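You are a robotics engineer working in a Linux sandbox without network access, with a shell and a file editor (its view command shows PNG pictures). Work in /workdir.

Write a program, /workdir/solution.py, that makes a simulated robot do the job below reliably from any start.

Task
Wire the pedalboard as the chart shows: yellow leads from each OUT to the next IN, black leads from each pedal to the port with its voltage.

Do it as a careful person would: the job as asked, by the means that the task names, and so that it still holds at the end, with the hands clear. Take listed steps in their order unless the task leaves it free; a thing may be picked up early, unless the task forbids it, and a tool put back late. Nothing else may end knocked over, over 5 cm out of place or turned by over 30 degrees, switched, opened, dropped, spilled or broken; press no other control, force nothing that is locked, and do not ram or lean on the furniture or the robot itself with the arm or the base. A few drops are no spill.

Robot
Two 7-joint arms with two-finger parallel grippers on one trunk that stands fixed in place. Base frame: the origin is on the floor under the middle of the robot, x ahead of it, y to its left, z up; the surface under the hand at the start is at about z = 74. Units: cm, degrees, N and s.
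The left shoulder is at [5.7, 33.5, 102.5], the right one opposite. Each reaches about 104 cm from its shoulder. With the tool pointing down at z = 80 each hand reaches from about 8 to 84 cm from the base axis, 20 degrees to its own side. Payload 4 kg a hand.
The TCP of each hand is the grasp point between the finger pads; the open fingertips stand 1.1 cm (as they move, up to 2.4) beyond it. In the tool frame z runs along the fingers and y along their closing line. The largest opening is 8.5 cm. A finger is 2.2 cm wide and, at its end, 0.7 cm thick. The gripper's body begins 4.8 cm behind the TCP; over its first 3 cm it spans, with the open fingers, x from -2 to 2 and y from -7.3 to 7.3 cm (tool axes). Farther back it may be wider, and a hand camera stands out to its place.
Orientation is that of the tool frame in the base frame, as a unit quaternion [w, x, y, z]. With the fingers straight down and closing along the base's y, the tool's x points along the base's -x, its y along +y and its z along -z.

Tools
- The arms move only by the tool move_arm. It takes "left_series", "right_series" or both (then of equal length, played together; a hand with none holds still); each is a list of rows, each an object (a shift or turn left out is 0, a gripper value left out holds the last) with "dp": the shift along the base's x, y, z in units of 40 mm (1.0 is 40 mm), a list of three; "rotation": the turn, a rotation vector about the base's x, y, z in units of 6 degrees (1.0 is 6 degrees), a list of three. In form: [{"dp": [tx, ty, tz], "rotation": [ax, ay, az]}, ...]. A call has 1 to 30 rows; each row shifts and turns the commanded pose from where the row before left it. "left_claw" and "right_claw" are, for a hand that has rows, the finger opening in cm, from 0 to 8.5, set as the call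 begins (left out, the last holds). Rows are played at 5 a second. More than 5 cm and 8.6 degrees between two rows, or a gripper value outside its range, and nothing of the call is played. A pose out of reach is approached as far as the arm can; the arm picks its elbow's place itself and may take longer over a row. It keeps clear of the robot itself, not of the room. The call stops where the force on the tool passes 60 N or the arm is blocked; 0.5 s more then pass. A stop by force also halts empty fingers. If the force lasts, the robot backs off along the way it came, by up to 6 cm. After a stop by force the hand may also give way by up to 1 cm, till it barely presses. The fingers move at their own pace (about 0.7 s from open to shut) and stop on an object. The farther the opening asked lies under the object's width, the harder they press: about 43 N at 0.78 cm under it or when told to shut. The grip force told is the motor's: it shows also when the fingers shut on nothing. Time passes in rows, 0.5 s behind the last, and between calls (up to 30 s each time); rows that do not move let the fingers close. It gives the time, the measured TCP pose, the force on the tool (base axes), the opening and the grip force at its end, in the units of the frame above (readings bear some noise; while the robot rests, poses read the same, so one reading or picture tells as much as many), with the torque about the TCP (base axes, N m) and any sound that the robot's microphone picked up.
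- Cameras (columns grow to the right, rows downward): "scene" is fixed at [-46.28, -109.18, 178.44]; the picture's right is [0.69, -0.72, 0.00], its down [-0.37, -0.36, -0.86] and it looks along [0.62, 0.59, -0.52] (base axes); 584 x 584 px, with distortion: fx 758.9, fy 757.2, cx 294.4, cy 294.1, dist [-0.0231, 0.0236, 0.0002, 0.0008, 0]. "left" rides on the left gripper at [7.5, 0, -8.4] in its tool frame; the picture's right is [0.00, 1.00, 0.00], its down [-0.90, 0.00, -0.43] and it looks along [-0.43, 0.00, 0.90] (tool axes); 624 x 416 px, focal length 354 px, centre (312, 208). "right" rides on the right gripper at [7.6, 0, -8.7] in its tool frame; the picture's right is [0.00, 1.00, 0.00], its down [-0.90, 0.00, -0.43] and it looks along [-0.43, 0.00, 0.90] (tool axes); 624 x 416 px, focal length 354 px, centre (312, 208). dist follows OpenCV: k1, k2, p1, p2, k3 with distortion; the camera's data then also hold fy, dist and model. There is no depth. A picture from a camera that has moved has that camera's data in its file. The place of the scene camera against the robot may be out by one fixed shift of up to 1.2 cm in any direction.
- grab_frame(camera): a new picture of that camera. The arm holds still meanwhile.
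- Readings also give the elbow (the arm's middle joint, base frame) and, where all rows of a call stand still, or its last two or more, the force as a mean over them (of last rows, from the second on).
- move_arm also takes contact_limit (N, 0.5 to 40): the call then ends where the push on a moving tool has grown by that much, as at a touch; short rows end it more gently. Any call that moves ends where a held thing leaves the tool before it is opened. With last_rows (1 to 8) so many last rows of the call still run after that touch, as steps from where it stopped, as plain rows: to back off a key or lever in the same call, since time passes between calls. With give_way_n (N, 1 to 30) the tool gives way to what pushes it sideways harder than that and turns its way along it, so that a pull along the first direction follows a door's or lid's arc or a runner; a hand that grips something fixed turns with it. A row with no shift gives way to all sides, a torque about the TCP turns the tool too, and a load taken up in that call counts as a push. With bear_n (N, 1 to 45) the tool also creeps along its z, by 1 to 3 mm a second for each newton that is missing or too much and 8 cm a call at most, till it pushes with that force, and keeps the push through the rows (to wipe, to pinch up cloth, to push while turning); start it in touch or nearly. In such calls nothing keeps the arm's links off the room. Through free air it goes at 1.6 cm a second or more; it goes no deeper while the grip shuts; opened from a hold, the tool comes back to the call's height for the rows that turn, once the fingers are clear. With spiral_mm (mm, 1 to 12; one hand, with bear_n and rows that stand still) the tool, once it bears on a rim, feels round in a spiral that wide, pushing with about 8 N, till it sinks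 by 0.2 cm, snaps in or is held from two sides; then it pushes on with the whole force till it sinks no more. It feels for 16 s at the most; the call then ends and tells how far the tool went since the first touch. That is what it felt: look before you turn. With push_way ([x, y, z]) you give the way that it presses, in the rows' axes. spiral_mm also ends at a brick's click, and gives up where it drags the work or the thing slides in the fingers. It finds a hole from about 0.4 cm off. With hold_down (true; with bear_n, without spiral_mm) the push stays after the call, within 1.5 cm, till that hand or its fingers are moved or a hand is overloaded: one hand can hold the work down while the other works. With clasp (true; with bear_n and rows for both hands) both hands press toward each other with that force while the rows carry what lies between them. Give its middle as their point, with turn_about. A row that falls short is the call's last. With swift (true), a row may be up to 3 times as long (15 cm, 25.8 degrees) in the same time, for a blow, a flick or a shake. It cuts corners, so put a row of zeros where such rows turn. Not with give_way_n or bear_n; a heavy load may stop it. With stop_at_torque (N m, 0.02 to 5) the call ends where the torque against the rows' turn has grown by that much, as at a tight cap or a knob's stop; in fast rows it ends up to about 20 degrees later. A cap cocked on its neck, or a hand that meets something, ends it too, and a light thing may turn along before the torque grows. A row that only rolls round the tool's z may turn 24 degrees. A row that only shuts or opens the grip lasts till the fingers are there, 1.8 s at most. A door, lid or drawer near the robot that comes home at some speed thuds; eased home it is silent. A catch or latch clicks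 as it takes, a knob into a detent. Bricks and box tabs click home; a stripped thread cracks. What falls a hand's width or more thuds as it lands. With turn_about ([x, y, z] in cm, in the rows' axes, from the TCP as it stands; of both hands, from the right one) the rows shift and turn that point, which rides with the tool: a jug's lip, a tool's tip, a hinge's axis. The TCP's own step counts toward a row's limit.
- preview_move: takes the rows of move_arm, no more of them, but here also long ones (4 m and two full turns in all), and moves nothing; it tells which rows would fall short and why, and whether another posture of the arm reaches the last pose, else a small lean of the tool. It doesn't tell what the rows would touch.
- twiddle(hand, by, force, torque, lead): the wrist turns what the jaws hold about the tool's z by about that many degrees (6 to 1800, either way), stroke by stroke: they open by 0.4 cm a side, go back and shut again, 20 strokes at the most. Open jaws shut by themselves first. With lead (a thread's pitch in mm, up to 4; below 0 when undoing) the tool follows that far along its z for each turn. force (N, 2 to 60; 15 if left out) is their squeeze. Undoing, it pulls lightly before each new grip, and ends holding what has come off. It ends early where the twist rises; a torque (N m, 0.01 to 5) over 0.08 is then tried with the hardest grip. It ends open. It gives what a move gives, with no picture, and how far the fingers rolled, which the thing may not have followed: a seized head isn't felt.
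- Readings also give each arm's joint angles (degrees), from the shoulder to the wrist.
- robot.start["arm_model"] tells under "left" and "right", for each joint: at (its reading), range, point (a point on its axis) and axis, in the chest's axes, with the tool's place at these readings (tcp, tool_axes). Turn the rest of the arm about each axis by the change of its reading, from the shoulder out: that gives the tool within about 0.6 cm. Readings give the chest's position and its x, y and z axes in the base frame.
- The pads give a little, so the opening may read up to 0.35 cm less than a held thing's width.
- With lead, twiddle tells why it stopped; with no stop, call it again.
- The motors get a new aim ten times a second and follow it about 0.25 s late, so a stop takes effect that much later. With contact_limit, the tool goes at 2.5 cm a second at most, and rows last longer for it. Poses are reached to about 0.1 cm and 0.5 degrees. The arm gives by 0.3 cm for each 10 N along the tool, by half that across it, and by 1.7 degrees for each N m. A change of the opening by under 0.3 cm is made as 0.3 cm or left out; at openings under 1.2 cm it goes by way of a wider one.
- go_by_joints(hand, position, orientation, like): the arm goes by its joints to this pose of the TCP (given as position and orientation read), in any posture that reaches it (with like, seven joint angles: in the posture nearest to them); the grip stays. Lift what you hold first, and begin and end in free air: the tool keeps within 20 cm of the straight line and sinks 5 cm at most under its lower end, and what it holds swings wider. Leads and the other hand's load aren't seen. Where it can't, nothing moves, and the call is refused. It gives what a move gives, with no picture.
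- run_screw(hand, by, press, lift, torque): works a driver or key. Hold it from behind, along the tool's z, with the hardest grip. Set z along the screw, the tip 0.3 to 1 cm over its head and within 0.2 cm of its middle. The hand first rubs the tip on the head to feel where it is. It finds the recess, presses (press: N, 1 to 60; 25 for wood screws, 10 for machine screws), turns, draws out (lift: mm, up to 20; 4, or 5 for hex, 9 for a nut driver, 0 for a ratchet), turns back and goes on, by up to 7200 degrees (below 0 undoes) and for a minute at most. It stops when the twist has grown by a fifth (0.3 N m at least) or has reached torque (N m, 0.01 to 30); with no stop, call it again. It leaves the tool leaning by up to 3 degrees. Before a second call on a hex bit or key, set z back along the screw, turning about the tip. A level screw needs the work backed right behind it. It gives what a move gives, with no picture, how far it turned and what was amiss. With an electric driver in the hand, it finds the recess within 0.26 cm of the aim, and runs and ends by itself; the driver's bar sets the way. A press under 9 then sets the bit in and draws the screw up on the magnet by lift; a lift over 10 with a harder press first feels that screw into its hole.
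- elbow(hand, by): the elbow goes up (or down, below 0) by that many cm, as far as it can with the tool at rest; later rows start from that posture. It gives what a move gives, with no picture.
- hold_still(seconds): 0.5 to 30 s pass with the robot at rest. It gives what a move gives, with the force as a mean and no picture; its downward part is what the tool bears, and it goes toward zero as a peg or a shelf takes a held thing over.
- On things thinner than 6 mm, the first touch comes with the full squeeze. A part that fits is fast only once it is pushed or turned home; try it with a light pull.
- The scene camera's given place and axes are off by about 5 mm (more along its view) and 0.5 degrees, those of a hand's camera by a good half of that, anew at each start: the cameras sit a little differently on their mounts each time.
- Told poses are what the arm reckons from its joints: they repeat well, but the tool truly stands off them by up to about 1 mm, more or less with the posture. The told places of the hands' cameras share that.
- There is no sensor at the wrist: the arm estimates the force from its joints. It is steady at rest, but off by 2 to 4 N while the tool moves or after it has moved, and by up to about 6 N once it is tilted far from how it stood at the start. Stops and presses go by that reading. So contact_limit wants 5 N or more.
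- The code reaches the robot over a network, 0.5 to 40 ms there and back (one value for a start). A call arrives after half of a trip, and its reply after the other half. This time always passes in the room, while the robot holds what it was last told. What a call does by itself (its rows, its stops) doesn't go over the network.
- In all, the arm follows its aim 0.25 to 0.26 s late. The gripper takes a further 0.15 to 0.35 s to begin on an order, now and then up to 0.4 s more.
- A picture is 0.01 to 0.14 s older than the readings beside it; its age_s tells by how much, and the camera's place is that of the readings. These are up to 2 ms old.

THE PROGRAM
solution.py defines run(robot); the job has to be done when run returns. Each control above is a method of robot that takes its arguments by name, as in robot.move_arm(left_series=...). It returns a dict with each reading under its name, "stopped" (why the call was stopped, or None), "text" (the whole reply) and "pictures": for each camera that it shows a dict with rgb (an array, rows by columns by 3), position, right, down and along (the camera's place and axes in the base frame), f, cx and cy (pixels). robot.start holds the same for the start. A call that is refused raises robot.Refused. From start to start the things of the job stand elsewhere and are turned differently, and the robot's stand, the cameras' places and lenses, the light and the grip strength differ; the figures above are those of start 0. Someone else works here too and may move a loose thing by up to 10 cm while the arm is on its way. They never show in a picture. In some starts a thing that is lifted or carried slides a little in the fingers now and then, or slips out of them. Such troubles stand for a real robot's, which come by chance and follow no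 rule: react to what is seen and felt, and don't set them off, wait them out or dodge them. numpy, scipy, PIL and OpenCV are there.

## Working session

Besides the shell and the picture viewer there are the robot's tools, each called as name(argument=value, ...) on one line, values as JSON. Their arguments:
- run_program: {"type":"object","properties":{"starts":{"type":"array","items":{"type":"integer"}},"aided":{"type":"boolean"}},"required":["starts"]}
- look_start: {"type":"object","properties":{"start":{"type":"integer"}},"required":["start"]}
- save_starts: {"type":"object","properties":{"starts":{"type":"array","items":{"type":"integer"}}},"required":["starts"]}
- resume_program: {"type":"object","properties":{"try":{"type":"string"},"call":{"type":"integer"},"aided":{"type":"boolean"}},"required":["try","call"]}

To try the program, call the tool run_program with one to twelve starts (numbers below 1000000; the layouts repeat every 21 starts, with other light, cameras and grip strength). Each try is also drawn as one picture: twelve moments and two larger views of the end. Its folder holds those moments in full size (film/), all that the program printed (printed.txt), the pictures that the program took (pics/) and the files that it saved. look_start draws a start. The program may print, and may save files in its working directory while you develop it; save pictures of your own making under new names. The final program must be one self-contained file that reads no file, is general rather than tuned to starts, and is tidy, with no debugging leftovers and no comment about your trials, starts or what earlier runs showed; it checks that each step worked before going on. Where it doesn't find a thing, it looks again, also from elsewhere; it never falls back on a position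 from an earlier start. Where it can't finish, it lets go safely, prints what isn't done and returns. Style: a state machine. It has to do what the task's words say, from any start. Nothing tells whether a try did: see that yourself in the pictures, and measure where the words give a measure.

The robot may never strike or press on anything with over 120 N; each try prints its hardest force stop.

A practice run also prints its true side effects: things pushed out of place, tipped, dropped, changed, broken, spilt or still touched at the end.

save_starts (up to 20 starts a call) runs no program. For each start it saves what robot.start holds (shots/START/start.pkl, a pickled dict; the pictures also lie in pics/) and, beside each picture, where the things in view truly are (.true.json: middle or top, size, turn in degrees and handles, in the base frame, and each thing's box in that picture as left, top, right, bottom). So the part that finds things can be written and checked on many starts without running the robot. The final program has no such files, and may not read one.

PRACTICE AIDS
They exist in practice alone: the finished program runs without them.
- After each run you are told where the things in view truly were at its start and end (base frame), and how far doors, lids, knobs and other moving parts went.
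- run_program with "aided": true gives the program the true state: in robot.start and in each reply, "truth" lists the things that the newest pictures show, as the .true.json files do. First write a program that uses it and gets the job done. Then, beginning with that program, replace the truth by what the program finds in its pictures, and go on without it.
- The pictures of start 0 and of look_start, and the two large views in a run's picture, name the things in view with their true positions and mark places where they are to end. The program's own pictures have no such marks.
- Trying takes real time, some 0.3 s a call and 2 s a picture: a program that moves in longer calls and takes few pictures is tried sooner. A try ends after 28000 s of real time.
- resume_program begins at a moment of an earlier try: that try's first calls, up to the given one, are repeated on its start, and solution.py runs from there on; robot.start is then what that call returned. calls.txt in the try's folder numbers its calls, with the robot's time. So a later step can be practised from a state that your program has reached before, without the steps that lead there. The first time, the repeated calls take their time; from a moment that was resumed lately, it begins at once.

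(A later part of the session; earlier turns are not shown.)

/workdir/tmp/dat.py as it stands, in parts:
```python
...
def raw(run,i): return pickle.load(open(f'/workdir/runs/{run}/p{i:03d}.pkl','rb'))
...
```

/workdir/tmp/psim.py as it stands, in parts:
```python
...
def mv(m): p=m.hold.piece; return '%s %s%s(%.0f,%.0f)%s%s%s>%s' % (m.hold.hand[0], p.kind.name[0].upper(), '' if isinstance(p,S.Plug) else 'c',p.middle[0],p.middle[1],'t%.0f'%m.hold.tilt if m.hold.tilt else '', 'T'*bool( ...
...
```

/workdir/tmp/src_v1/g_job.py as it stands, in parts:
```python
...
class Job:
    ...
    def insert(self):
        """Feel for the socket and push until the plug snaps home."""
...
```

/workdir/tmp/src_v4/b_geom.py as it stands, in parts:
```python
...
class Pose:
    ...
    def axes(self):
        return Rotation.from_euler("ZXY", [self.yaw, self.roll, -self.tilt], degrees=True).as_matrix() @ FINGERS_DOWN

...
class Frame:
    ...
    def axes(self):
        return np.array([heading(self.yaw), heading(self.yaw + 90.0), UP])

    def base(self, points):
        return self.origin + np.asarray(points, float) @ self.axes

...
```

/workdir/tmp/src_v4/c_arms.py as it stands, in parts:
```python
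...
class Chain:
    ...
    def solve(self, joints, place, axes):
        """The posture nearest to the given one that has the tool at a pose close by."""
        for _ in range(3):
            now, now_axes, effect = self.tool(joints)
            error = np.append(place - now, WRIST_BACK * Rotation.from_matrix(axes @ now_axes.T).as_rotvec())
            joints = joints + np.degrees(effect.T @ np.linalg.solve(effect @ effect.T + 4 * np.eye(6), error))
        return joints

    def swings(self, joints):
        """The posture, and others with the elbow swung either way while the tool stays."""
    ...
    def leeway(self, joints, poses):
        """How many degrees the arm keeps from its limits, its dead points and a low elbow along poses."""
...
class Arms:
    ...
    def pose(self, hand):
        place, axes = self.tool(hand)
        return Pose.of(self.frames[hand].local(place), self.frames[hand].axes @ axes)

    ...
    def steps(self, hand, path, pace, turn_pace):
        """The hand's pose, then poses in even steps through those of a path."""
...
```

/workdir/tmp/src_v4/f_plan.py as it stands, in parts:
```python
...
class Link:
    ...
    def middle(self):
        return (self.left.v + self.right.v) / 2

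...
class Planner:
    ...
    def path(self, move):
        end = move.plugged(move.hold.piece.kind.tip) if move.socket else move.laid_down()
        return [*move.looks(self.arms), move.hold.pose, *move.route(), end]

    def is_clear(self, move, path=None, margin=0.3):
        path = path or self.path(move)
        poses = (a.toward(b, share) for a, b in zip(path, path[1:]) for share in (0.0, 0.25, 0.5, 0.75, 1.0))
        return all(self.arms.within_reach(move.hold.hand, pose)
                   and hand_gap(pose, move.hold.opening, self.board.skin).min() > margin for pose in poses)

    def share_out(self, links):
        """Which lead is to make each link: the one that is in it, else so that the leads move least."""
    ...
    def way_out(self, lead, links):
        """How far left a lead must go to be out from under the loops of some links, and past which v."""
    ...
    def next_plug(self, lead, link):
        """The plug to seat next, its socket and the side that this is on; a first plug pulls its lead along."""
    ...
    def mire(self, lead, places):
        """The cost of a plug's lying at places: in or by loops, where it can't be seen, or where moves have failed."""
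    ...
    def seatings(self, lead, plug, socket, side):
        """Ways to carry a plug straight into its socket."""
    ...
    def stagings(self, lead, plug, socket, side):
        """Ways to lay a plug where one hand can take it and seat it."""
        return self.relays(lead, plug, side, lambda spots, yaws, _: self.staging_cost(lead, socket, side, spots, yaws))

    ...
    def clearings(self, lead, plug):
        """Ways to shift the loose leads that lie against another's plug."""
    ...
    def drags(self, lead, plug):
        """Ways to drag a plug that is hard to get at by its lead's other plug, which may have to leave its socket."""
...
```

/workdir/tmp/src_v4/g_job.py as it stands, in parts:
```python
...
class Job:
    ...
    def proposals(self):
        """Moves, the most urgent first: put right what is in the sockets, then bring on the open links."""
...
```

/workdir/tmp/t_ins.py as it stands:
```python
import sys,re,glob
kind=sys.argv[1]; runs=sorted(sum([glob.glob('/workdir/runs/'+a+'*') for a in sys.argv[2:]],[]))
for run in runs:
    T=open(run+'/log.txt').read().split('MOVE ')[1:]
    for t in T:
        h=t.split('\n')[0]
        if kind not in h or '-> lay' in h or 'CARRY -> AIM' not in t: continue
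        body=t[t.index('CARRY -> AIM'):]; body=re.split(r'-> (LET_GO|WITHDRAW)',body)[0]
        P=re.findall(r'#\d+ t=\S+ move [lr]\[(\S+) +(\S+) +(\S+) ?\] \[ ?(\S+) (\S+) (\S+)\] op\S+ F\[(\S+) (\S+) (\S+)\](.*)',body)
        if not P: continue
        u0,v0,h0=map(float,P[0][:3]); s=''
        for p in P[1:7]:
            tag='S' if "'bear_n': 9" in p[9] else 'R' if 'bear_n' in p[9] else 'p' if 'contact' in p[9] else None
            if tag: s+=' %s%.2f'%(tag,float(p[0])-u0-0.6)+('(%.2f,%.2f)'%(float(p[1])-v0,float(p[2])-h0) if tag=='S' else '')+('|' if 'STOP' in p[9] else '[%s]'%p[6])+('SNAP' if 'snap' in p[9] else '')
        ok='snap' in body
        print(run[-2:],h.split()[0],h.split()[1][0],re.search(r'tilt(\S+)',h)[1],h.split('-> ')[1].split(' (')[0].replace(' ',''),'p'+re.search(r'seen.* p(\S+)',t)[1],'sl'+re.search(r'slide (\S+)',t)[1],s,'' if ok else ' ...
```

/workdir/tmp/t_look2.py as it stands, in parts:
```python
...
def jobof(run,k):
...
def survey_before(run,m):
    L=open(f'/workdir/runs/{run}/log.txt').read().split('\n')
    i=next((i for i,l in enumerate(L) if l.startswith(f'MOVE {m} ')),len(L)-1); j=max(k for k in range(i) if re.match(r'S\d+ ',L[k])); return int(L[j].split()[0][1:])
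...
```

View /workdir/tmp/v.png

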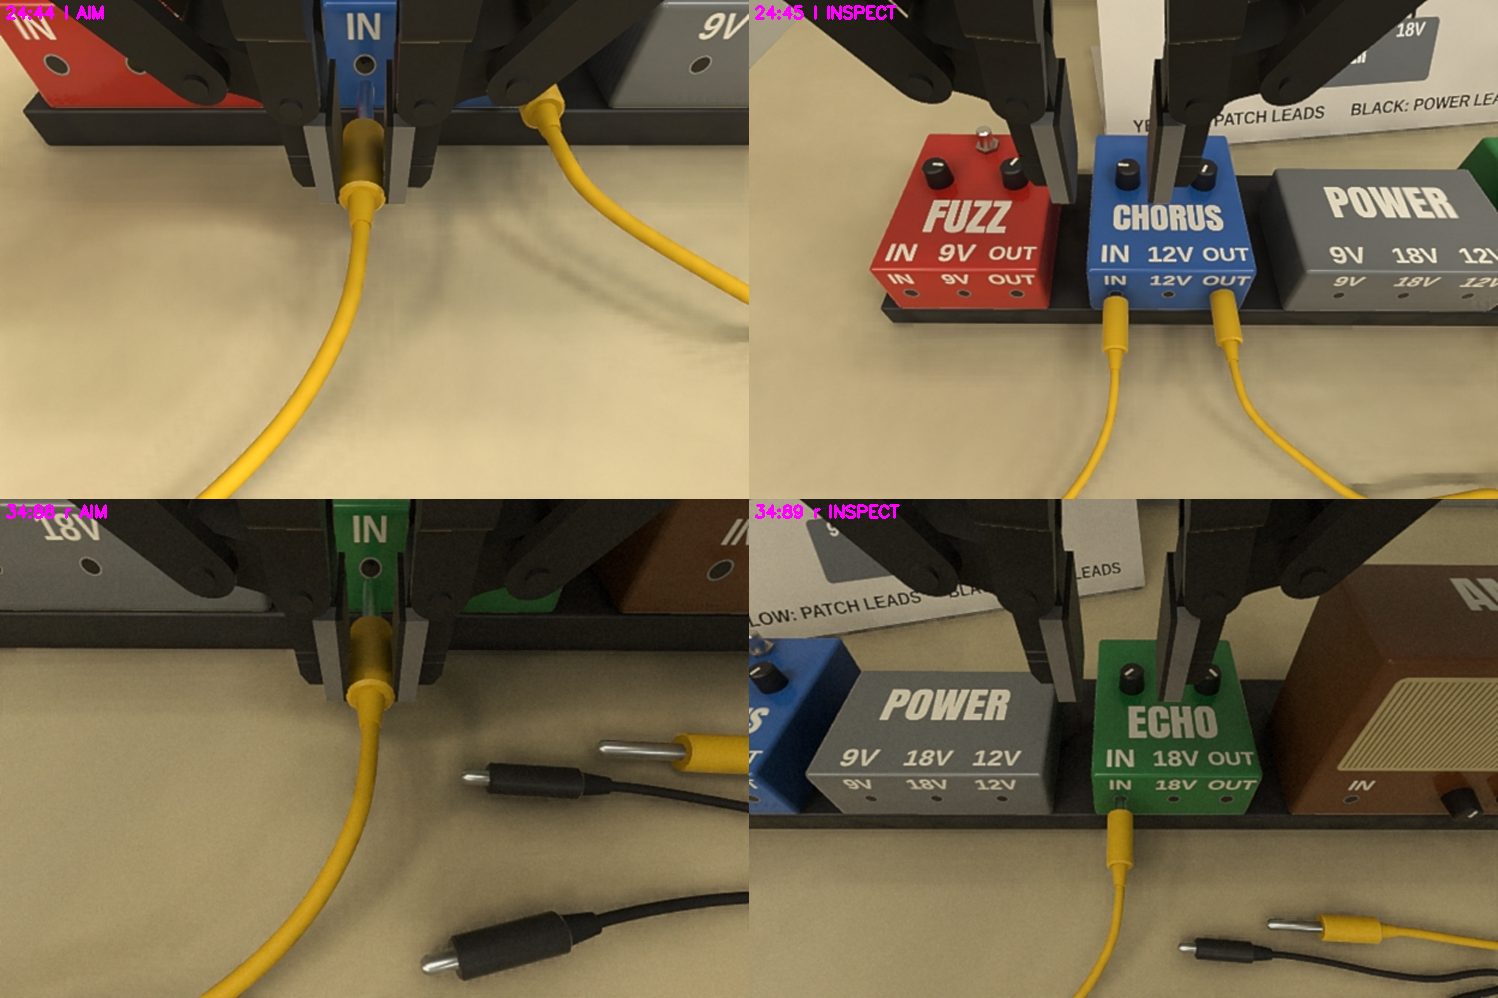

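```bash
cd /workdir; python3 tmp/t_ins.py yellow 019_ | cut -c1-190
```

```text
24 3 r 12 greenIN p0 sl0.24  p1.24[-7] p2.00[-12] p3.17|SNAP 
24 5 l 12 blueOUT p0 sl-0.08  p0.10| S1.23(-0.06,0.12)| p1.77[-10] p2.00| R2.72[-11] 
24 6 l 12 blueIN p0 sl0.12  p1.01| p1.15| R1.46[-6] p1.65| p1.79| R2.09[-14] FAIL
24 7 l 12 redOUT p0 sl-0.20  p1.10[-7] p1.83[-11] p2.34| R3.04[-12]SNAP 
24 14 r 20 greenOUT p0 sl0.24  p1.38[-4] p2.13[-9] p3.42[-19]SNAP 
24 15 r 20 brownIN p0 sl-0.12  p1.44[-5] p1.95[-13] p2.38| R3.05[-12]SNAP 
26 5 r 12 blueOUT p0 sl-0.04  p1.23[-4] p2.00[-8] p3.24[-20]SNAP 
26 7 r 12 greenIN p0 sl0.04  p1.22[-6] p1.87[-13] p2.56| R3.14[-14]SNAP 
26 8 l 12 redOUT p0 sl0.20  p1.19[-8] p1.86[-14] p2.27| R3.05[-12]SNAP 
26 9 l 12 blueIN p0 sl0.04  p1.44[-4] p1.89[-14] p2.97|SNAP 
26 25 r 20 greenOUT p0 sl0.12  p1.25[-4] p2.02[-8] p3.30[-22]SNAP 
26 26 r 20 brownIN p0 sl0.08  p1.20[-5] p1.95[-9] p3.13|SNAP 
28 4 r 6 greenIN p0 sl0.16  p1.23[-5] p1.95[-11] p3.09|SNAP 
28 7 l 12 blueOUT p0 sl-0.08  p1.13[-4] p1.87[-9] p3.10[-22]SNAP 
28 8 l 12 blueIN p0 sl-0.20  p1.24[-7] p1.92[-10] p3.22|SNAP 
28 9 l 12 redOUT p0 sl-0.16  p1.19[-8] p1.89[-12] p3.01|SNAP 
28 20 r 20 greenOUT p0 sl0.32  p1.28[-4] p2.02[-7] p3.26[-21]SNAP 
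28 21 r 20 brownIN p0 sl0.08  p1.09[-8] p1.84[-12] p2.43| R3.18[-14]SNAP 
29 5 r 12 greenIN p0 sl0.04  p0.77| p0.83| R1.14[-5] p1.15| R1.72[-12] p3.57[-25] FAIL
29 8 l 12 blueOUT p0 sl0.00  p1.12[-6] p1.80[-12] p2.98|SNAP 
29 9 l 12 blueIN p0 sl-0.12  p1.20[-7] p1.81[-9] p2.53| R3.13[-15]SNAP 
29 10 l 12 redOUT p0 sl-0.08  p1.26[-7] p1.87| p3.10|SNAP 
29 20 r 20 greenOUT p0 sl0.24  p1.15[-5] p1.78[-11] p2.39| R3.13[-16]SNAP 
29 21 r 20 brownIN p0 sl0.24  p1.36[-3] p1.85[-13] p2.45| R3.17[-16]SNAP 
32 10 l 20 greenIN p0 sl0.28  p1.28[-7] p1.95[-12] p2.04| R2.77[-13] 
32 11 l 12 blueOUT p0 sl0.12  p1.16[-8] p1.85[-11] p3.07[-20]SNAP 
32 15 l 12 blueIN p0 sl0.24  p1.05[-5] p1.79[-8] p2.95|SNAP 
32 17 l 20 redOUT p0 sl0.04  p1.26[-4] p2.00[-12] p3.10|SNAP 
32 31 r 20 greenOUT p0 sl0.12  p1.20[-5] p1.96[-7] p2.46| R3.25[-10]SNAP 
32 32 r 20 brownIN p0 sl0.12  p1.18[-7] p1.88[-9] p3.13[-23]SNAP 
34 9 r 12 greenIN p0 sl0.20  p1.05[-5] p1.80[-9] p1.95| R2.15[-16] FAIL
34 21 r 12 blueOUT p0 sl0.04  p1.22[-4] p1.96[-10] p3.11|SNAP 
34 28 l 12 blueOUT p0 sl0.16  p1.33[-7] p2.03[-10] p3.22[-23]SNAP 
34 30 r 6 greenIN p0 sl-0.04  p1.28[-1] p1.73[-10] p2.84|SNAP 
35 4 l 28 greenIN p0 sl0.40  p1.35[-3] p2.01[-6] p3.51[-12]SNAP 
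35 6 l 12 blueOUT p0 sl-0.36  p1.25[-4] p1.73[-12] p2.82|SNAP 
35 7 l 12 blueIN p0 sl0.16  p1.21[-8] p1.84[-14] p3.03|SNAP 
35 8 l 12 redOUT p0 sl-0.08  p0.97[-6] p1.69[-12] p2.88|SNAP 
35 17 r 20 greenOUT p0 sl0.32  p1.23[-4] p1.96[-9] p3.22[-20]SNAP 
35 18 r 20 brownIN p0 sl-0.12  p1.36[-3] p1.88[-14] p2.97|SNAP 
38 5 r 12 greenIN p0 sl0.12  p1.16[-5] p1.90[-10] p3.04|SNAP 
38 6 l 12 blueOUT p0 sl-0.08  p1.22[-8] p1.82[-13] p3.06|SNAP 
38 7 l 12 blueIN p0 sl0.36  p1.29[-4] p1.87[-10] p3.15[-20]SNAP 
38 8 l 12 redOUT p0 sl-0.08  p1.05[-9] p1.78[-12] p2.88|SNAP 
38 18 r 20 greenOUT p0 sl0.16  p1.26[-5] p2.00[-9] p3.28[-24]SNAP 
38 19 r 20 brownIN p0 sl-0.16  p1.06[-7] p1.73| p1.90| R2.62[-10] p3.00|SNAP 
39 6 r 12 greenIN p0 sl0.32  p1.46[0] p2.30[-1] p3.53[-14] FAIL
39 7 l 12 blueOUT p0 sl-0.16  p1.44[-2] p1.78[-13] p2.86|SNAP 
39 8 r 28 greenIN p0 sl0.16  p1.33[-3] p2.08[-7] p2.25| R2.99[-8] 
39 9 l 12 blueIN p0 sl-0.04  p1.15[-7] p1.81| p1.93| R2.28[-13] p3.11|SNAP 
39 10 l 12 redOUT p0 sl0.04  p1.22[-7] p1.94[-12] p3.07|SNAP 
39 20 r 20 greenOUT p0 sl0.36  p1.14[-3] p1.94[-6] p3.18[-21]SNAP 
39 21 r 20 brownIN p0 sl-0.16  p1.32[-3] p1.81[-13] p2.84|SNAP 
42 4 l 28 greenIN p0 sl0.20  p1.42[-3] p1.58| R2.28[-9] p2.43| R3.08[-12] 
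42 5 l 12 blueOUT p0 sl0.16  p1.19[-4] p1.92[-8] p3.17[-20]SNAP 
42 6 l 12 blueIN p0 sl0.00  p1.23[-4] p1.91[-9] p3.07|SNAP 
42 7 l 12 redOUT p0 sl0.04  p1.37[-2] p1.91[-10] p3.02|SNAP 
42 24 r 20 greenOUT p0 sl0.12  p1.28[-2] p2.05[-9] p3.21|SNAP 
42 25 r 20 brownIN p0 sl0.08  p1.43[-3] p1.78| p2.02| R3.04[-9]SNAP p3.22| 
48 4 l 12 greenIN p0 sl0.20  p1.10[-6] p1.81[-11] p2.98|SNAP 
48 6 l 28 blueOUT p0 sl0.08  p1.22[-5] p1.98[-10] p2.13| R2.66[-11] 
48 7 l 12 blueIN p0 sl0.16  p1.21[-6] p1.94[-10] p3.08|SNAP 
48 8 l 12 redOUT p0 sl-0.24  p1.19[-6] p1.92[-11] p3.03|SNAP 
51 3 l 20 greenIN p0 sl0.16  p1.25[-5] p1.99[-9] p3.25[-19]SNAP 
51 5 l 12 blueOUT p0 sl-0.12  p1.16[-5] p1.87[-11] p2.40| R3.07[-14]SNAP 
51 6 l 12 blueIN p0 sl0.08  p1.19[-5] p1.96[-10] p3.09|SNAP 
51 7 l 12 redOUT p0 sl-0.24  p1.23[-7] p1.92[-10] p3.05|SNAP 
51 18 r 20 greenOUT p0 sl0.28  p1.18[-4] p1.94[-10] p3.22[-23]SNAP 
51 19 r 20 brownIN p0 sl0.04  p1.11[-8] p1.77[-14] p3.06|SNAP 
```

```bash
cd /workdir; python3 tmp/t_ins.py black 019_ | cut -c1-190 | awk '{print}' | grep -v "^[^S]*SNAP *$" ; python3 tmp/t_ins.py black 019_ | wc -l
```

```text
26 19 r 20 blue12V p0 sl-0.24  p0.63| S0.75(-0.21,-0.25)[-7] p1.31[-26]SNAP 
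28 13 r 12 grey12V p0 sl0.08  p0.65| S1.17(-0.59,0.64)| FAIL
29 11 r 28 red9V p0 sl0.04  p0.63| S0.93(-0.26,-0.29)[-6] p1.16[-24] FAIL
32 20 l 12 grey9V p0 sl-0.12  p0.25| S0.76(-0.32,0.65)| FAIL
32 25 l 12 grey12V p0 sl0.04  p-0.01| S0.57(0.30,0.70)[-8] FAIL
42 10 l 12 grey9V p0 sl0.00  p0.61| S0.67(0.25,0.32)| p1.72| FAIL
70
```

```bash
cd /workdir; python3 tmp/sv.py 019_start48:9,10,11,12,13,14,17,18,21,27
```

```text
(no output)
```

View /workdir/tmp/v.png

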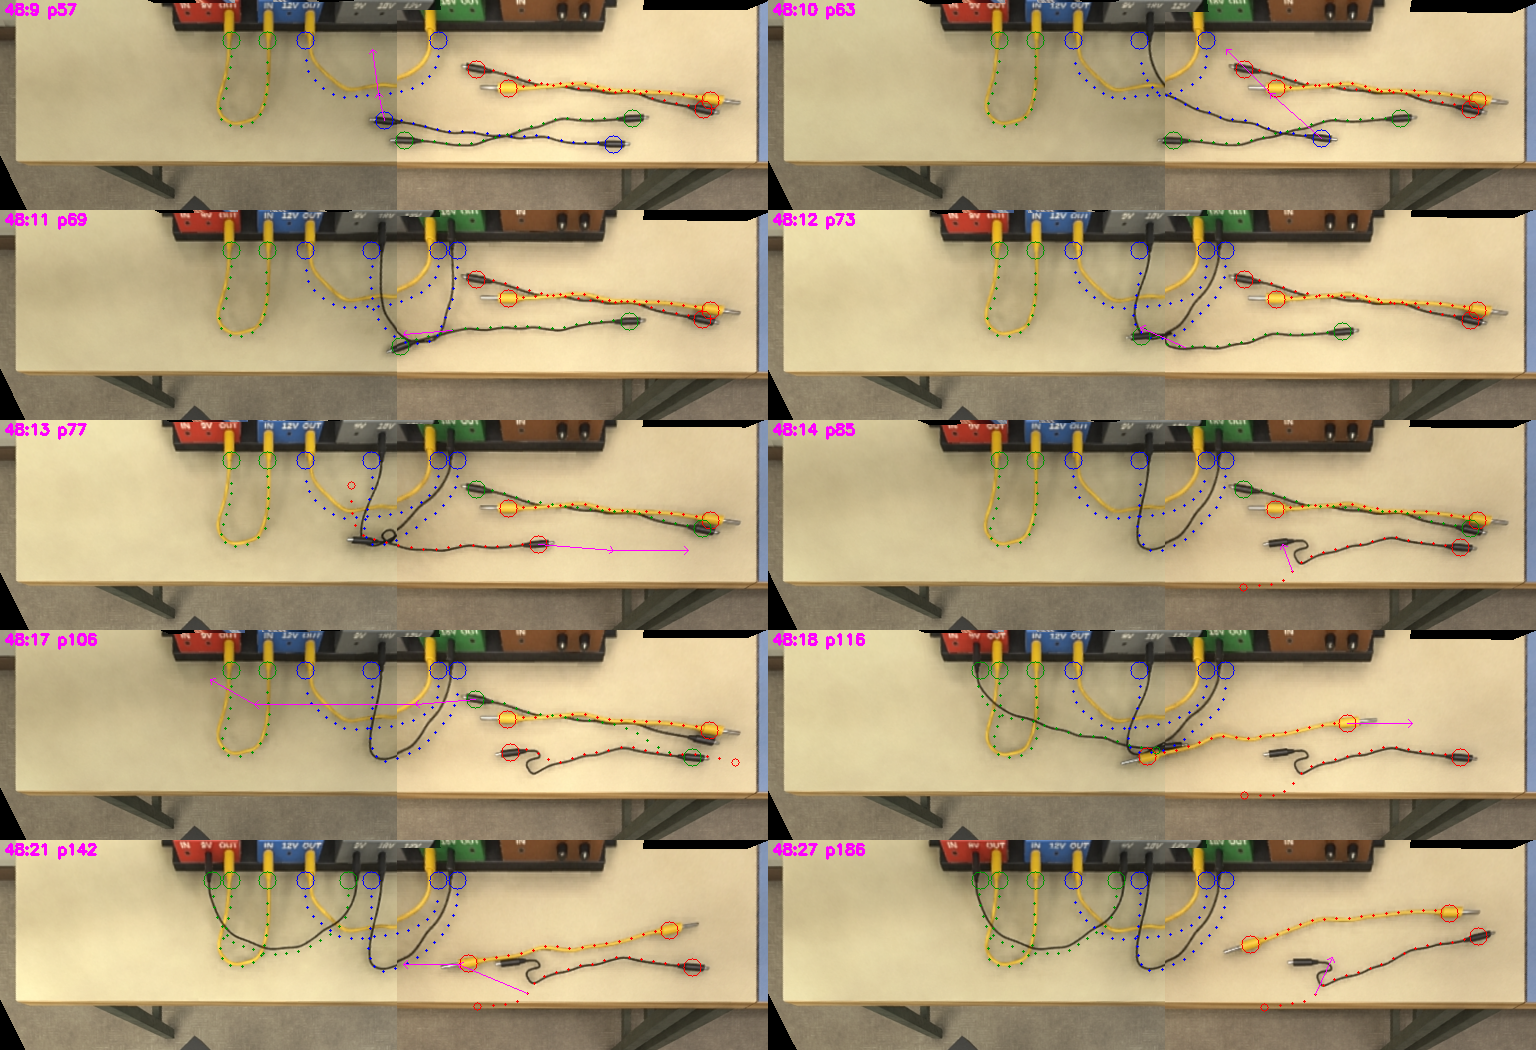

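```bash
cd /workdir; cat > tmp/rdbg.py <<'E'
"""rdbg.py run move: options of the first open link in a real survey"""
import sys; sys.path.insert(0,'/workdir/tmp')
from t_look2 import *
from psim import mv
run=sys.argv[1]
for m in sys.argv[2:]:
    job=jobof(run,survey_before(run,int(m)))
    P=job.planner; links=job.open_links; sh=P.share_out(links)
    for l in links: print(l, l in sh and ([S.np.round(p.middle[:2],1) for p in sh[l].plugs], P.way_out(sh[l],links[:links.index(l)])))
    link=links[0]; lead=sh[link]; plug,socket,side=P.next_plug(lead,link); print(plug.middle,socket,side,'mire',P.mire(lead,plug.middle))
    for name,o in (('seat',P.seatings(lead,plug,socket,side)),('stage',P.stagings(lead,plug,socket,side)),('clear',P.clearings(lead,plug)),('drag',P.drags(lead,plug))):
        o=sorted(o,key=lambda x:x[0]); print(name,len(o),[('%.1f'%c,mv(m),P.is_clear(m)) for c,m in o[:4]])
    print([mv(m) for m in S.itertools.islice(job.proposals(),6)])
E
python3 tmp/rdbg.py 019_start48 9; grep -n "MOVE 9 " -B22 runs/019_start48/log.txt | cut -c1-250
```

```text
black lead between red 9V and grey 9V ([array([-18.2, -32.9]), array([-14.5,   4. ])], (0.0, None))
black lead between blue 12V and grey 12V ([array([-14.1, -36. ]), array([-17.7,   0.7])], (0.0, None))
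black lead between grey 18V and green 18V ([array([-12.7, -47.4]), array([ -6.1, -10.8])], (0.0, None))
yellow lead between green OUT and brown IN ([array([-11.1, -48.5]), array([ -9.3, -16. ])], (0.0, None))
[-14.46   3.98   0.55] red 9V 1.0 mire 0.0
seat 64 [('0.0', 'l B(-14,4)t12>red9V', True), ('0.1', 'l B(-14,4)t12>red9V', True), ('0.3', 'l B(-14,4)t12>red9V', True), ('0.7', 'l B(-14,4)t12>red9V', True)]
stage 67 [('13.5', 'l B(-14,4)>(-13,16)', True), ('14.2', 'l B(-14,4)t12>(-13,16)', True), ('14.5', 'l B(-14,4)t-12>(-13,16)', True), ('14.5', 'l B(-14,4)T>(-13,16)', True)]
clear 0 []
drag 38 [('25.3', 'l B(-18,-33)t24>(-16,-42)', True), ('26.2', 'l B(-18,-33)t12>(-16,-36)', True), ('26.3', 'l B(-18,-33)t-24T>(-16,-42)', True), ('26.8', 'l B(-18,-33)t-34T>(-16,-45)', True)]
['l B(-14,4)t12>red9V', 'l B(-14,4)t12>red9V', 'l B(-14,4)t12>red9V', 'l B(-14,4)t12>red9V', 'l B(-14,4)t12>red9V', 'l B(-14,4)t20>red9V']
338-   #192 t=371.0 move l[-3.01 28.68 6.13] [0 12 0] op1.36 F[-2 0 0] q[-83 57 -73 124 -98 -57 -82]   
339-   #193 t=373.8 move l[-1.89 28.69 6.14] [0 12 0] op1.36 F[-3 -3 -1] q[-83 57 -72 122 -99 -57 -79] {'contact_limit': 22.0} STOP stopped in row 10 (left hand): the force on the tool changed by as much as was asked; the commanded pose now lies on t
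340-SEAT -> LET_GO cpu 0.0 
341-   depth 3.05
342-   #194 t=374.9 move l[-1.85 28.76 6.13] [0 12 0] op2.23 F[-1 0 -1] q[-83 57 -72 122 -98 -56 -80]   
343-   #195 t=378.3 move l[-3.35 28.71 13.15] [0 12 0] op2.23 F[0 -1 0] q[-89 50 -82 121 -111 -61 -72] {'contact_limit': 14.0}  
344-LET_GO -> INSPECT cpu 0.0 
345-   #196 t=379.2 move l[-3.47 28.75 18.73] [0 12 0] op2.23 F[-1 0 -1] q[-92 45 -89 116 -120 -66 -66] r[-72.17 -47.42 36.12] [-45 5 0] op8.51 F[0 1 -1] q[-72 43 -109 90 -136 -98 -31]   
346-   #197 pic 56 left INSPECT 
347-INSPECT -> SURVEY cpu 0.1 
348-   plugged {} 4
349-   #198 t=382.4 move l[-25.02 25.01 40.87] [0 8 0] op2.23 F[1 0 0] q[-119 32 -145 104 -154 -100 -70] r[-29.97 -20.99 40.94] [0 12 0] op8.51 F[1 -1 0] q[18 48 -80 40 -122 -105 -16]   
350-   #199 pic 57 left SURVEY 
351-   #200 pic 58 right SURVEY 
352-SURVEY -> PLAN cpu 1.9 
353-S8 edges [-20.8  63.8 -56. ] ok=True
354-      yellow Plug(-11.13 -48.54 0.70 y-97 p0 m0.97) Plug(-9.30 -15.97 0.70 y90 p0 m0.96)
355-      black Plug(-18.24 -32.95 0.55 y-91 p0 m0.93) Plug(-14.46 3.98 0.55 y84 p0 m0.95)
356-      black Plug(-14.12 -36.00 0.55 y-87 p0 m0.94) Plug(-17.69 0.73 0.55 y88 p0 m0.92)
357-      black Plug(-12.69 -47.39 0.55 y-100 p0 m0.80) Plug(-6.13 -10.78 0.55 y80 p0 m0.92)
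358-   #201 t=392.7 go_b l[-25.06 25. 40.82] [0 8 0] op2.23 F[1 1 1] q[-92 42 -145 104 -147 -112 -94]   
359-PLAN -> LOOK cpu 6.5 
360:MOVE 9 left black Plug(-14.46 3.98 0.55 y84 p0 m0.95) tilt28 turn0 roll0 -> grey 18V (-10 5 y42) (-3 6 y0) (-3 6 y0)
```

```bash
cd /workdir; cat > tmp/t_post.py <<'E'
import sys; sys.path.insert(0,'/workdir/tmp')
from t_look2 import *
from psim import mv
run,m=sys.argv[1],int(sys.argv[2])
k=survey_before(run,m); job=jobof(run,k); d=raw(run,job.D['n']-1); a=job.arms; a.reading.update(d['reading'])
print({h:a.chains[h].limits.tolist() for h in S.HANDS}); 
for mvv in list(S.itertools.islice(job.proposals(),0,30,5)):
    hand=mvv.hold.hand; path=job.planner.path(mvv)
    frame, chain, joints = a.frames[hand], a.chains[hand], np.array(a.reading[hand + "_joint angles"])
    poses = [(frame.base(pose.place), frame.axes.T @ pose.axes) for pose in a.steps(hand, path, 7.0, 20.0)]
    print(mv(mvv),[ (round(chain.leeway(s,poses))) for s in chain.swings(joints)])
mvv=next(job.proposals()); hand=mvv.hold.hand; path=job.planner.path(mvv); frame, chain, joints = a.frames[hand], a.chains[hand], np.array(a.reading[hand + "_joint angles"])
poses = [(frame.base(pose.place), frame.axes.T @ pose.axes) for pose in a.steps(hand, path, 7.0, 20.0)]
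for s in chain.swings(joints):
    q=s; out=[]
    for p in poses: q=chain.solve(q,*p); out.append(q)
    out=np.array(out); print(s.round(), 'min',out.min(0).round(),'max',out.max(0).round(), round(chain.leeway(s,poses)))
E
python3 tmp/t_post.py 019_start48 9; grep -n "go_b" runs/019_start48/log.txt | cut -c1-170 | head -40
```

```text
{'left': [[-175.0, 175.0], [-126.0, 126.0], [-175.0, 175.0], [2.0, 145.0], [-175.0, 175.0], [-117.0, 117.0], [-175.0, 175.0]], 'right': [[-175.0, 175.0], [-126.0, 126.0], [-175.0, 175.0], [2.0, 145.0], [-175.0, 175.0], [-117.0, 117.0], [-175.0, 175.0]]}
l B(-14,4)t12>red9V [-52, -60, -67, -74, -82, -91, -93, -46, -1, -7, -16, -26, -34]
l B(-14,4)t20>red9V [-56, -57, -57, -55, -67, -82, -228, -56, 1, -7, -15, -24, -32]
l B(-14,4)t6>red9V [-44, -53, -63, -72, -81, -90, -97, -54, 1, -8, -17, -27, -36]
l B(-14,4)t6>red9V [-44, -53, -63, -72, -81, -90, -97, -54, 1, -8, -17, -27, -36]
l B(-14,4)t12>blu12V [-34, -33, -41, -49, -59, -69, -86, -46, -1, -7, -16, -26, -34]
l B(-14,4)t12>blu12V [-34, -34, -41, -49, -59, -69, -86, -46, -1, -7, -16, -26, -34]
[-119.   32. -145.  104. -154. -100.  -70.] min [-227.  -49. -179.  100. -209. -100. -119.] max [-119.   32. -129.  128. -154.  -11.    8.] -52
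[-135.   28. -149.  104. -159.  -96.  -58.] min [-235.  -45. -189.  100. -194.  -96. -131.] max [-135.   28. -147.  128. -159.  -11.   -9.] -60
[-152.   25. -154.  104. -164.  -93.  -48.] min [-242.  -43. -198.  101. -180.  -93. -140.] max [-152.   24. -154.  129. -151.  -12.  -24.] -67
[-169.   23. -162.  104. -168.  -91.  -38.] min [-249.  -43. -208.  101. -170.  -91. -149.] max [-169.   23. -162.  129. -136.  -14.  -37.] -74
[-187.   22. -171.  104. -173.  -90.  -29.] min [-257.  -44. -219.  102. -174.  -90. -158.] max [-183.   22. -171.  129. -121.  -19.  -29.] -82
[-204.   22. -180.  105. -177.  -90.  -20.] min [-266.  -47. -234.  102. -178.  -90. -170.] max [-196.   22. -180.  129. -108.  -29.  -20.] -91
[-222.   23. -188.  105. -182.  -90.  -11.] min [-268.  -48. -261.  102. -183.  -90. -173.] max [-198.   23. -188.  130. -105.  -32.  -11.] -93
[-104.   37. -144.  104. -150. -106.  -83.] min [-220.  -55. -169.  100. -221. -106. -108.] max [-101.   37. -106.  128. -150.  -13.   29.] -46
[ -89.   43. -146.  104. -147. -113.  -96.] min [ -89.   15. -146.  100. -155. -113. -176.] max [ -16.   50.  -38.  127. -105.  -36.  -67.] -1
[ -76.   48. -149.  104. -146. -120. -111.] min [ -89.   30. -149.  100. -146. -120. -182.] max [ -21.   54.  -47.  127. -100.  -47.  -72.] -7
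[ -63.   53. -153.  104. -147. -128. -126.] min [ -92.   43. -153.   99. -147. -128. -191.] max [-26.  65. -62. 127. -94. -67. -78.] -16
[ -52.   56. -158.  104. -150. -134. -142.] min [ -91.   56. -158.   99. -150. -134. -201.] max [-28.  82. -77. 127. -89. -85. -79.] -26
[ -41.   59. -163.  104. -156. -139. -158.] min [ -85.   59. -163.   99. -156. -139. -209.] max [ -27.   97.  -92.  127.  -84. -102.  -79.] -34
1:   #1 t=19.2 go_b l[43.99 35.98 32.02] [0 0 0] op8.51 F[0 1 1] q[-57 38 -92 91 -143 -91 -35]   
2:   #2 t=29.6 go_b r[44.03 -35.99 31.98] [0 0 0] op8.51 F[1 -2 -2] q[-57 37 -92 91 -143 -90 -35]   
40:   #27 t=53.2 go_b l[-24.97 24.97 40.97] [0 9 0] op8.51 F[0 1 0] q[-100 38 -144 104 -149 -108 -86]   
72:   #44 t=86.7 go_b l[-25.08 25.02 40.96] [0 8 -1] op1.96 F[0 -1 0] q[-127 30 -146 104 -156 -98 -64]   
184:   #104 t=216.8 go_b l[-25.06 34.02 40.96] [0 8 0] op2.23 F[1 0 0] q[-146 36 -148 105 -155 -101 -46]   
313:   #176 t=341.1 go_b l[-25.01 24.96 40.94] [0 8 0] op2.23 F[-1 1 1] q[-114 33 -144 104 -153 -102 -74]   
358:   #201 t=392.7 go_b l[-25.06 25. 40.82] [0 8 0] op2.23 F[1 1 1] q[-92 42 -145 104 -147 -112 -94]   
397:   #222 t=436.9 go_b l[-25. 25. 41.04] [0 8 0] op1.96 F[0 0 1] q[-106 36 -144 103 -150 -105 -81]   
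497:   #281 t=562.4 go_b l[-25.02 13.13 41.1 ] [0 8 0] op1.29 F[1 0 0] q[-78 27 -125 96 -149 -100 -90]   
532:   #304 t=615.7 go_b l[-25.02 12.96 40.98] [0 8 0] op1.96 F[0 0 1] q[-78 26 -124 96 -150 -99 -89]   
555:   #318 t=641.9 go_b l[-24.97 13.01 41.01] [0 8 1] op1.36 F[0 1 0] q[-81 25 -124 96 -151 -98 -86]   
578:   #332 t=667.8 go_b l[-24.91 13.02 41.06] [0 8 0] op1.36 F[0 0 1] q[-78 27 -124 96 -150 -100 -89]   
601:   #346 t=692.8 go_b l[-24.94 13.05 40.97] [0 8 0] op1.36 F[0 1 0] q[-79 26 -124 96 -150 -99 -88]   
647:   #375 t=758.6 go_b l[-24.97 13.13 41.07] [0 8 0] op1.96 F[0 1 0] q[-82 25 -124 96 -152 -98 -86]   
682:   #398 t=805.0 go_b l[-24.97 13.23 40.98] [0 8 0] op2.23 F[1 0 2] q[-80 27 -125 96 -150 -99 -88]   
717:   #421 t=848.6 go_b l[-24.99 12.99 40.97] [0 8 0] op2.21 F[0 1 2] q[-80 25 -124 96 -151 -98 -87]   
761:   #449 t=896.9 go_b l[-24.9 12.91 41. ] [0 8 0] op1.96 F[0 1 0] q[-78 27 -124 96 -150 -99 -89]   
783:   #463 t=924.8 go_b l[-25.02 13.11 41.04] [0 8 0] op1.36 F[0 1 0] q[-79 27 -125 96 -150 -99 -89]   
816:   #485 t=964.6 go_b l[-24.94 12.95 40.95] [0 8 0] op1.36 F[1 1 0] q[-80 25 -123 96 -151 -98 -87]   
838:   #499 t=987.1 go_b l[-24.95 12.96 40.89] [0 8 0] op1.36 F[0 1 1] q[-82 24 -124 96 -151 -98 -86]   
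860:   #513 t=1011.5 go_b l[-24.98 13.26 40.96] [0 8 0] op1.36 F[0 0 0] q[-81 26 -125 96 -151 -98 -88]   
882:   #527 t=1036.3 go_b l[-24.96 13.06 41.1 ] [0 8 0] op1.36 F[1 1 1] q[-79 27 -124 96 -150 -99 -89]   
916:   #550 t=1078.5 go_b l[-25.07 12.99 40.97] [0 8 0] op1.31 F[0 1 0] q[-77 27 -124 96 -150 -100 -90]   
938:   #564 t=1103.7 go_b l[-24.96 13.21 41.02] [0 8 0] op1.31 F[0 1 0] q[-80 26 -125 96 -150 -99 -88]   
960:   #578 t=1127.4 go_b l[-25.01 12.98 41. ] [0 8 0] op1.31 F[1 1 0] q[-80 26 -124 96 -151 -98 -87]   
982:   #592 t=1151.0 go_b l[-24.94 12.95 40.99] [0 8 0] op1.31 F[1 1 0] q[-80 25 -124 96 -151 -98 -87]   
1004:   #606 t=1176.2 go_b l[-24.88 12.94 41.17] [0 8 0] op1.31 F[0 1 0] q[-79 26 -124 95 -150 -99 -88]   
1026:   #620 t=1199.5 go_b l[-24.99 13.15 40.91] [0 8 0] op1.31 F[0 1 0] q[-80 26 -124 96 -150 -99 -88]   
1048:   #634 t=1224.2 go_b l[-24.95 12.99 41.07] [0 8 0] op1.31 F[0 2 0] q[-79 27 -124 96 -150 -99 -89]   
1070:   #648 t=1250.1 go_b l[-25.01 12.89 40.98] [0 8 0] op1.31 F[-1 1 1] q[-79 26 -124 96 -150 -99 -89]   
1092:   #662 t=1272.9 go_b l[-25.1 13.31 40.92] [0 8 0] op1.31 F[1 1 -1] q[-79 27 -125 96 -150 -99 -89]   
1114:   #676 t=1297.8 go_b l[-25.01 13.25 41.05] [0 8 0] op1.31 F[0 2 1] q[-79 27 -124 96 -150 -100 -89]   
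1136:   #690 t=1321.6 go_b l[-24.97 13.04 41.01] [0 8 0] op1.31 F[2 1 1] q[-80 26 -123 96 -151 -99 -87]   
1158:   #704 t=1346.2 go_b l[-24.97 12.92 41.11] [0 8 0] op1.31 F[0 1 0] q[-81 25 -124 96 -151 -98 -87]   
1180:   #718 t=1372.1 go_b l[-24.97 13.11 41.04] [0 8 0] op1.31 F[1 1 -1] q[-80 26 -124 96 -151 -99 -88]   
1202:   #732 t=1398.1 go_b l[-24.97 13.09 40.96] [0 8 0] op1.31 F[0 1 0] q[-81 26 -124 96 -151 -98 -87]   
1224:   #746 t=1422.7 go_b l[-25. 13.24 40.99] [0 8 0] op1.31 F[1 1 -1] q[-78 28 -125 96 -149 -100 -90]   
1246:   #760 t=1449.4 go_b l[-25.01 13.12 41.13] [0 8 0] op1.31 F[1 1 -1] q[-80 26 -125 96 -150 -99 -88]   
1280:   #783 t=1492.0 go_b l[-24.91 13.06 40.95] [0 8 0] op2.21 F[0 1 -1] q[-81 25 -125 96 -151 -98 -87]   
1302:   #797 t=1518.7 go_b l[-24.99 13.13 40.96] [0 8 0] op1.40 F[0 1 0] q[-79 27 -125 96 -150 -99 -89]   
```

```bash
cd /workdir; python3 tmp/lg.py 019_start32 2-4 | grep -v "^      \|pic\|^S" | cut -c1-200; python3 tmp/lg.py 019_start32 20-22 | grep -v "^      \|^S" | cut -c1-200;  python3 tmp/sv.py 019_start32:1,2,10,12,21,22 019_start26:17,18
```

```text
MOVE 2 right black Piece(-6.05 -28.23 0.17 y-80 p0 m1.00) tilt-34 turn180 roll0 -> lay (-7 -40 y-89) (-7 -50 y-89)
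#49 t=88.6 l[-28.75 41.47 36.16] [0 5 0] op8.52 F[-1 1 1] r[-14.19 -22.44 14.03] [100 -34 0] op1.36 F[-1 1 0]
#51 t=89.8 l[-28.78 41.43 36.17] [0 5 0] op8.52 F[1 0 1] r[-6.94 -23.68 8.63] [100 -34 0] op1.36 F[-2 2 1]
   seen Piece(-6.18 -28.21 0.18 y-81 p0 m0.91)
#53 t=93.4 r[-6.38 -26.7 4.31] [99 -34 0] op1.36 F[-1 1 2] {cl: 14.0}
#54 t=95.9 r[-6.38 -26.7 3.02] [99 -34 0] op1.36 F[-1 2 3] {cl: 6.0} STOP stopped in row 10 (right hand): touch
GRASP -> LET_GO cpu 0.0 SETBACK
#55 t=99.3 r[-7.88 -26.69 9.99] [99 -34 0] op1.36 F[-2 1 0] {cl: 14.0}
#56 t=102.9 l[-25. 18.87 41.04] [0 8 0] op8.52 F[1 2 1] r[-24.98 -27.17 41.07] [0 8 0] op1.36 F[0 -1 0]
#59 t=106.0 l[-24.96 27.85 40.95] [0 8 0] op8.52 F[1 -1 1] r[-25.05 -18.21 40.96] [0 8 0] op1.36 F[-2 -1 0]
#62 t=110.3 go_b r[-25.08 -18.24 40.98] [0 8 0] op1.36 F[0 -1 2]
MOVE 3 right black Piece(-5.94 -28.60 0.18 y-78 p0 m1.00) tilt-44 turn180 roll0 -> lay (-13 -40 y-94) (-13 -52 y-94)
#64 t=114.0 l[-28.78 41.45 36.2 ] [0 5 0] op8.52 F[1 0 2] r[-14.69 -21.23 12.65] [102 -44 0] op1.36 F[-3 2 2]
#66 t=116.0 l[-28.78 41.45 36.2 ] [0 5 0] op8.52 F[0 1 2] r[-7.06 -23.02 8. ] [102 -44 0] op1.36 F[-2 1 2]
   seen Piece(-6.12 -28.55 0.18 y-81 p0 m0.96)
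#68 t=118.8 r[-6.44 -26.79 4.14] [99 -44 0] op1.36 F[-2 2 1] {cl: 14.0}
#69 t=121.6 r[-6.4 -26.79 2.86] [99 -44 0] op1.36 F[-3 2 2] {cl: 6.0} STOP stopped in row 11 (right hand): touch
GRASP -> LET_GO cpu 0.0 SETBACK
#70 t=125.0 r[-7.95 -26.78 9.75] [99 -44 0] op1.36 F[-1 2 0] {cl: 14.0}
#71 t=128.7 l[-24.99 18.88 41. ] [0 8 0] op8.52 F[0 -1 0] r[-25.03 -27.07 40.96] [0 8 0] op1.36 F[-1 -1 0]
#74 t=131.5 go_b r[-25.07 -27.05 40.97] [0 8 0] op1.36 F[-2 0 1]
MOVE 4 right black Piece(-6.06 -28.27 0.17 y-80 p0 m1.00) tilt-34 turn180 roll0 -> lay (-7 -40 y-89) (-7 -50 y-89)
#76 t=135.1 l[-28.77 41.39 36.13] [0 5 0] op8.52 F[0 0 1] r[-14.02 -22.19 13.83] [100 -34 0] op1.36 F[-1 2 2]
#78 t=136.1 l[-28.7 41.48 36.15] [0 5 0] op8.52 F[0 0 1] r[-7.08 -23.77 8.72] [99 -34 0] op1.36 F[-2 2 2]
   seen Piece(-6.17 -28.29 0.18 y-80 p0 m0.91)
#80 t=138.9 r[-6.48 -26.82 4.24] [100 -34 0] op1.36 F[-1 0 1] {cl: 14.0}
#81 t=141.6 r[-6.37 -26.86 3.01] [100 -34 0] op1.36 F[-2 2 2] {cl: 6.0} STOP stopped in row 11 (right hand): touch
GRASP -> LET_GO cpu 0.0 SETBACK
#82 t=145.0 r[-7.87 -26.82 10. ] [100 -34 0] op1.36 F[-2 1 1] {cl: 14.0}
#83 t=148.6 l[-25.06 18.87 41. ] [0 8 0] op8.52 F[0 2 1] r[-25. -27.11 40.95] [0 8 0] op1.36 F[-2 -2 0]
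MOVE 20 left black Plug(-11.97 -3.64 0.55 y-80 p0 m0.94) tilt12 turn0 roll0 -> grey 9V (-10 0 y-40) (-3 4 y0) (-3 4 y0)
#355 t=656.2 l[-19.35 -2.19 15.49] [-79 12 0] op1.88 F[0 0 3] r[-28.77 -46.78 36.05] [0 5 0] op1.36 F[-2 -1 0]
#356 pic 117 left LOOK
#357 t=657.5 l[-12.32 -1.92 9.51] [-80 12 0] op1.88 F[1 0 2] r[-28.67 -46.77 36.08] [0 5 0] op1.36 F[-1 0 1]
#358 pic 118 left LOOK
   seen Plug(-11.84 -3.51 0.55 y-81 p0 m0.91)
#359 t=661.2 l[-11.97 -2.9 4.16] [-81 12 0] op1.88 F[1 1 2] {cl: 14.0}
#360 t=663.8 l[-11.99 -2.92 2.71] [-81 12 0] op1.88 F[2 3 2] {cl: 6.0} STOP stopped in row 10 (left hand): touch
#361 t=664.6 l[-11.99 -2.9 2.83] [-81 12 0] op1.88 F[2 2 1]
#362 t=665.9 l[-11.99 -2.9 2.83] [-81 12 0] op1.12 F[2 2 1]
#363 t=673.9 l[-4.12 3.69 6.27] [-1 12 0] op1.12 F[-1 0 1] {cl: 14.0}
#364 pic 119 left AIM
#365 t=674.7 l[-3.61 3.62 6.29] [0 12 0] op1.12 F[0 1 0]
   slide -0.12
#366 t=677.1 l[-2.76 3.72 6.19] [0 11 0] op1.08 F[1 3 2] {cl: 22.0} STOP stopped in row 9 (left hand): touch
   depth 0.19
#367 t=685.9 l[-2.25 3.3 6.94] [0 12 -1] op0.00 F[0 1 1] {bear: 9.0} STOP stopped in row 3 (left hand): the held thing left the tool ['the left tool went since the first touch: [0.53, -0.41, 0.77]']
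   depth 0.71
#368 t=687.4 l[-3.94 3.3 6.91] [0 12 -1] op0.00 F[2 0 1] {cl: 30.0}
WITHDRAW -> LET_GO cpu 0.0 SETBACK
   withdraw left black Plug(-11.84 -3.51 0.55 y-81 p0 m0.91) tilt12 turn0 roll0 -> grey 9V (-10 0 y-40) (-3 4 y0) (-3 4 y0)
#369 t=688.6 l[-3.94 3.29 6.93] [0 12 -1] op1.88 F[2 0 1]
#370 t=692.0 l[-5.46 3.31 14.01] [0 12 -1] op1.88 F[1 -2 0] {cl: 14.0}
#371 t=693.7 l[-3.45 3.71 18.65] [0 12 0] op1.88 F[2 1 2] r[-28.67 -46.78 36.07] [0 5 0] op1.36 F[-3 -2 0]
#372 pic 120 left INSPECT
   plugged {} 5
#373 t=695.9 l[-24.98 18.86 40.89] [0 8 0] op1.88 F[1 1 3] r[-25.06 -27.08 41.06] [0 7 0] op1.36 F[-1 -1 0]
#374 pic 121 left SURVEY
#375 pic 122 right SURVEY
MOVE 21 left black Plug(-3.09 3.07 0.55 y-41 p0 m0.93) tilt28 turn0 roll0 -> grey 9V (-10 3 y-21) (-3 4 y0) (-3 4 y0)
#377 t=700.1 l[-12.43 1.78 14.63] [-42 28 0] op1.88 F[0 0 3] r[-28.71 -46.84 36.03] [0 6 0] op1.36 F[0 -1 1]
#378 pic 123 left LOOK
#379 t=702.2 l[-6.65 4.67 8.97] [-25 28 0] op1.88 F[0 1 1] r[-28.63 -46.78 36.06] [0 5 0] op1.36 F[-2 -1 0]
#380 pic 124 left LOOK
   seen Plug(-4.10 3.25 1.50 y-23 p-21 m0.92)
#381 t=704.9 l[-4.59 3.34 4.88] [-23 7 0] op1.88 F[0 2 2] {cl: 14.0}
#382 t=707.2 l[-4.45 3.42 3.3 ] [-23 7 0] op1.88 F[1 2 2] {cl: 6.0}
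#383 t=708.4 l[-4.45 3.42 3.31] [-23 7 0] op1.12 F[0 1 2]
#384 t=709.9 l[-4.46 3.45 6.15] [-23 7 0] op0.00 F[1 3 0] {cl: 14.0} STOP stopped in row 2 (left hand): the held thing left the tool
CARRY -> LET_GO cpu 0.0 SETBACK
#385 t=711.0 l[-4.45 3.47 6.18] [-23 7 0] op1.88 F[1 4 0]
#386 t=714.4 l[-5.99 3.44 13.18] [-23 7 0] op1.88 F[1 1 1] {cl: 14.0}
#387 t=717.5 l[-24.86 18.92 40.95] [0 8 0] op1.88 F[0 -1 2] r[-25. -27.1 40.99] [0 8 0] op1.36 F[-1 -1 0]
#388 pic 125 left SURVEY
#389 pic 126 right SURVEY
MOVE 22 left black Piece(-7.14 4.96 0.17 y-25 p0 m1.00) tilt0 turn0 roll0 -> lay (-14 2 y-101) (-14 2 y-101)
#391 t=721.7 l[-10.27 -1.38 15.34] [-25 0 0] op1.40 F[1 0 2] r[-28.74 -46.75 36.11] [0 5 0] op1.36 F[0 -1 0]
#392 pic 127 left LOOK
#393 t=722.9 l[-6.84 5.5 9.55] [-41 0 0] op1.40 F[3 0 2] r[-28.77 -46.8 36.08] [0 5 0] op1.36 F[-1 1 0]
#394 pic 128 left LOOK
   seen Piece(-8.06 5.28 2.60 y-36 p-14 m0.93)
#395 t=725.9 l[-8.03 5.21 6.04] [-36 -7 0] op1.40 F[2 0 3] {cl: 14.0}
#396 t=728.2 l[-7.88 5.2 4.27] [-36 -7 0] op1.40 F[0 -1 3] {cl: 6.0}
#397 t=729.3 l[-7.89 5.19 4.26] [-35 -7 0] op0.24 F[0 -1 3]
#398 t=734.3 l[-13.88 2.6 8.38] [-101 7 0] op0.24 F[3 1 3] {cl: 14.0}
#399 t=736.8 l[-13.91 2.63 3.33] [-101 7 0] op0.24 F[1 1 2] {cl: 14.0}
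#400 t=738.0 l[-13.92 2.63 3.32] [-101 7 0] op1.32 F[1 2 3]
#401 t=741.4 l[-15.41 2.61 10.33] [-101 7 0] op1.32 F[2 1 1] {cl: 14.0}
#402 t=744.7 l[-25.09 18.89 40.97] [0 8 0] op1.32 F[2 0 0] r[-24.93 -27.1 41. ] [0 8 0] op1.36 F[-1 -1 1]
#403 pic 129 left SURVEY
#404 pic 130 right SURVEY
```

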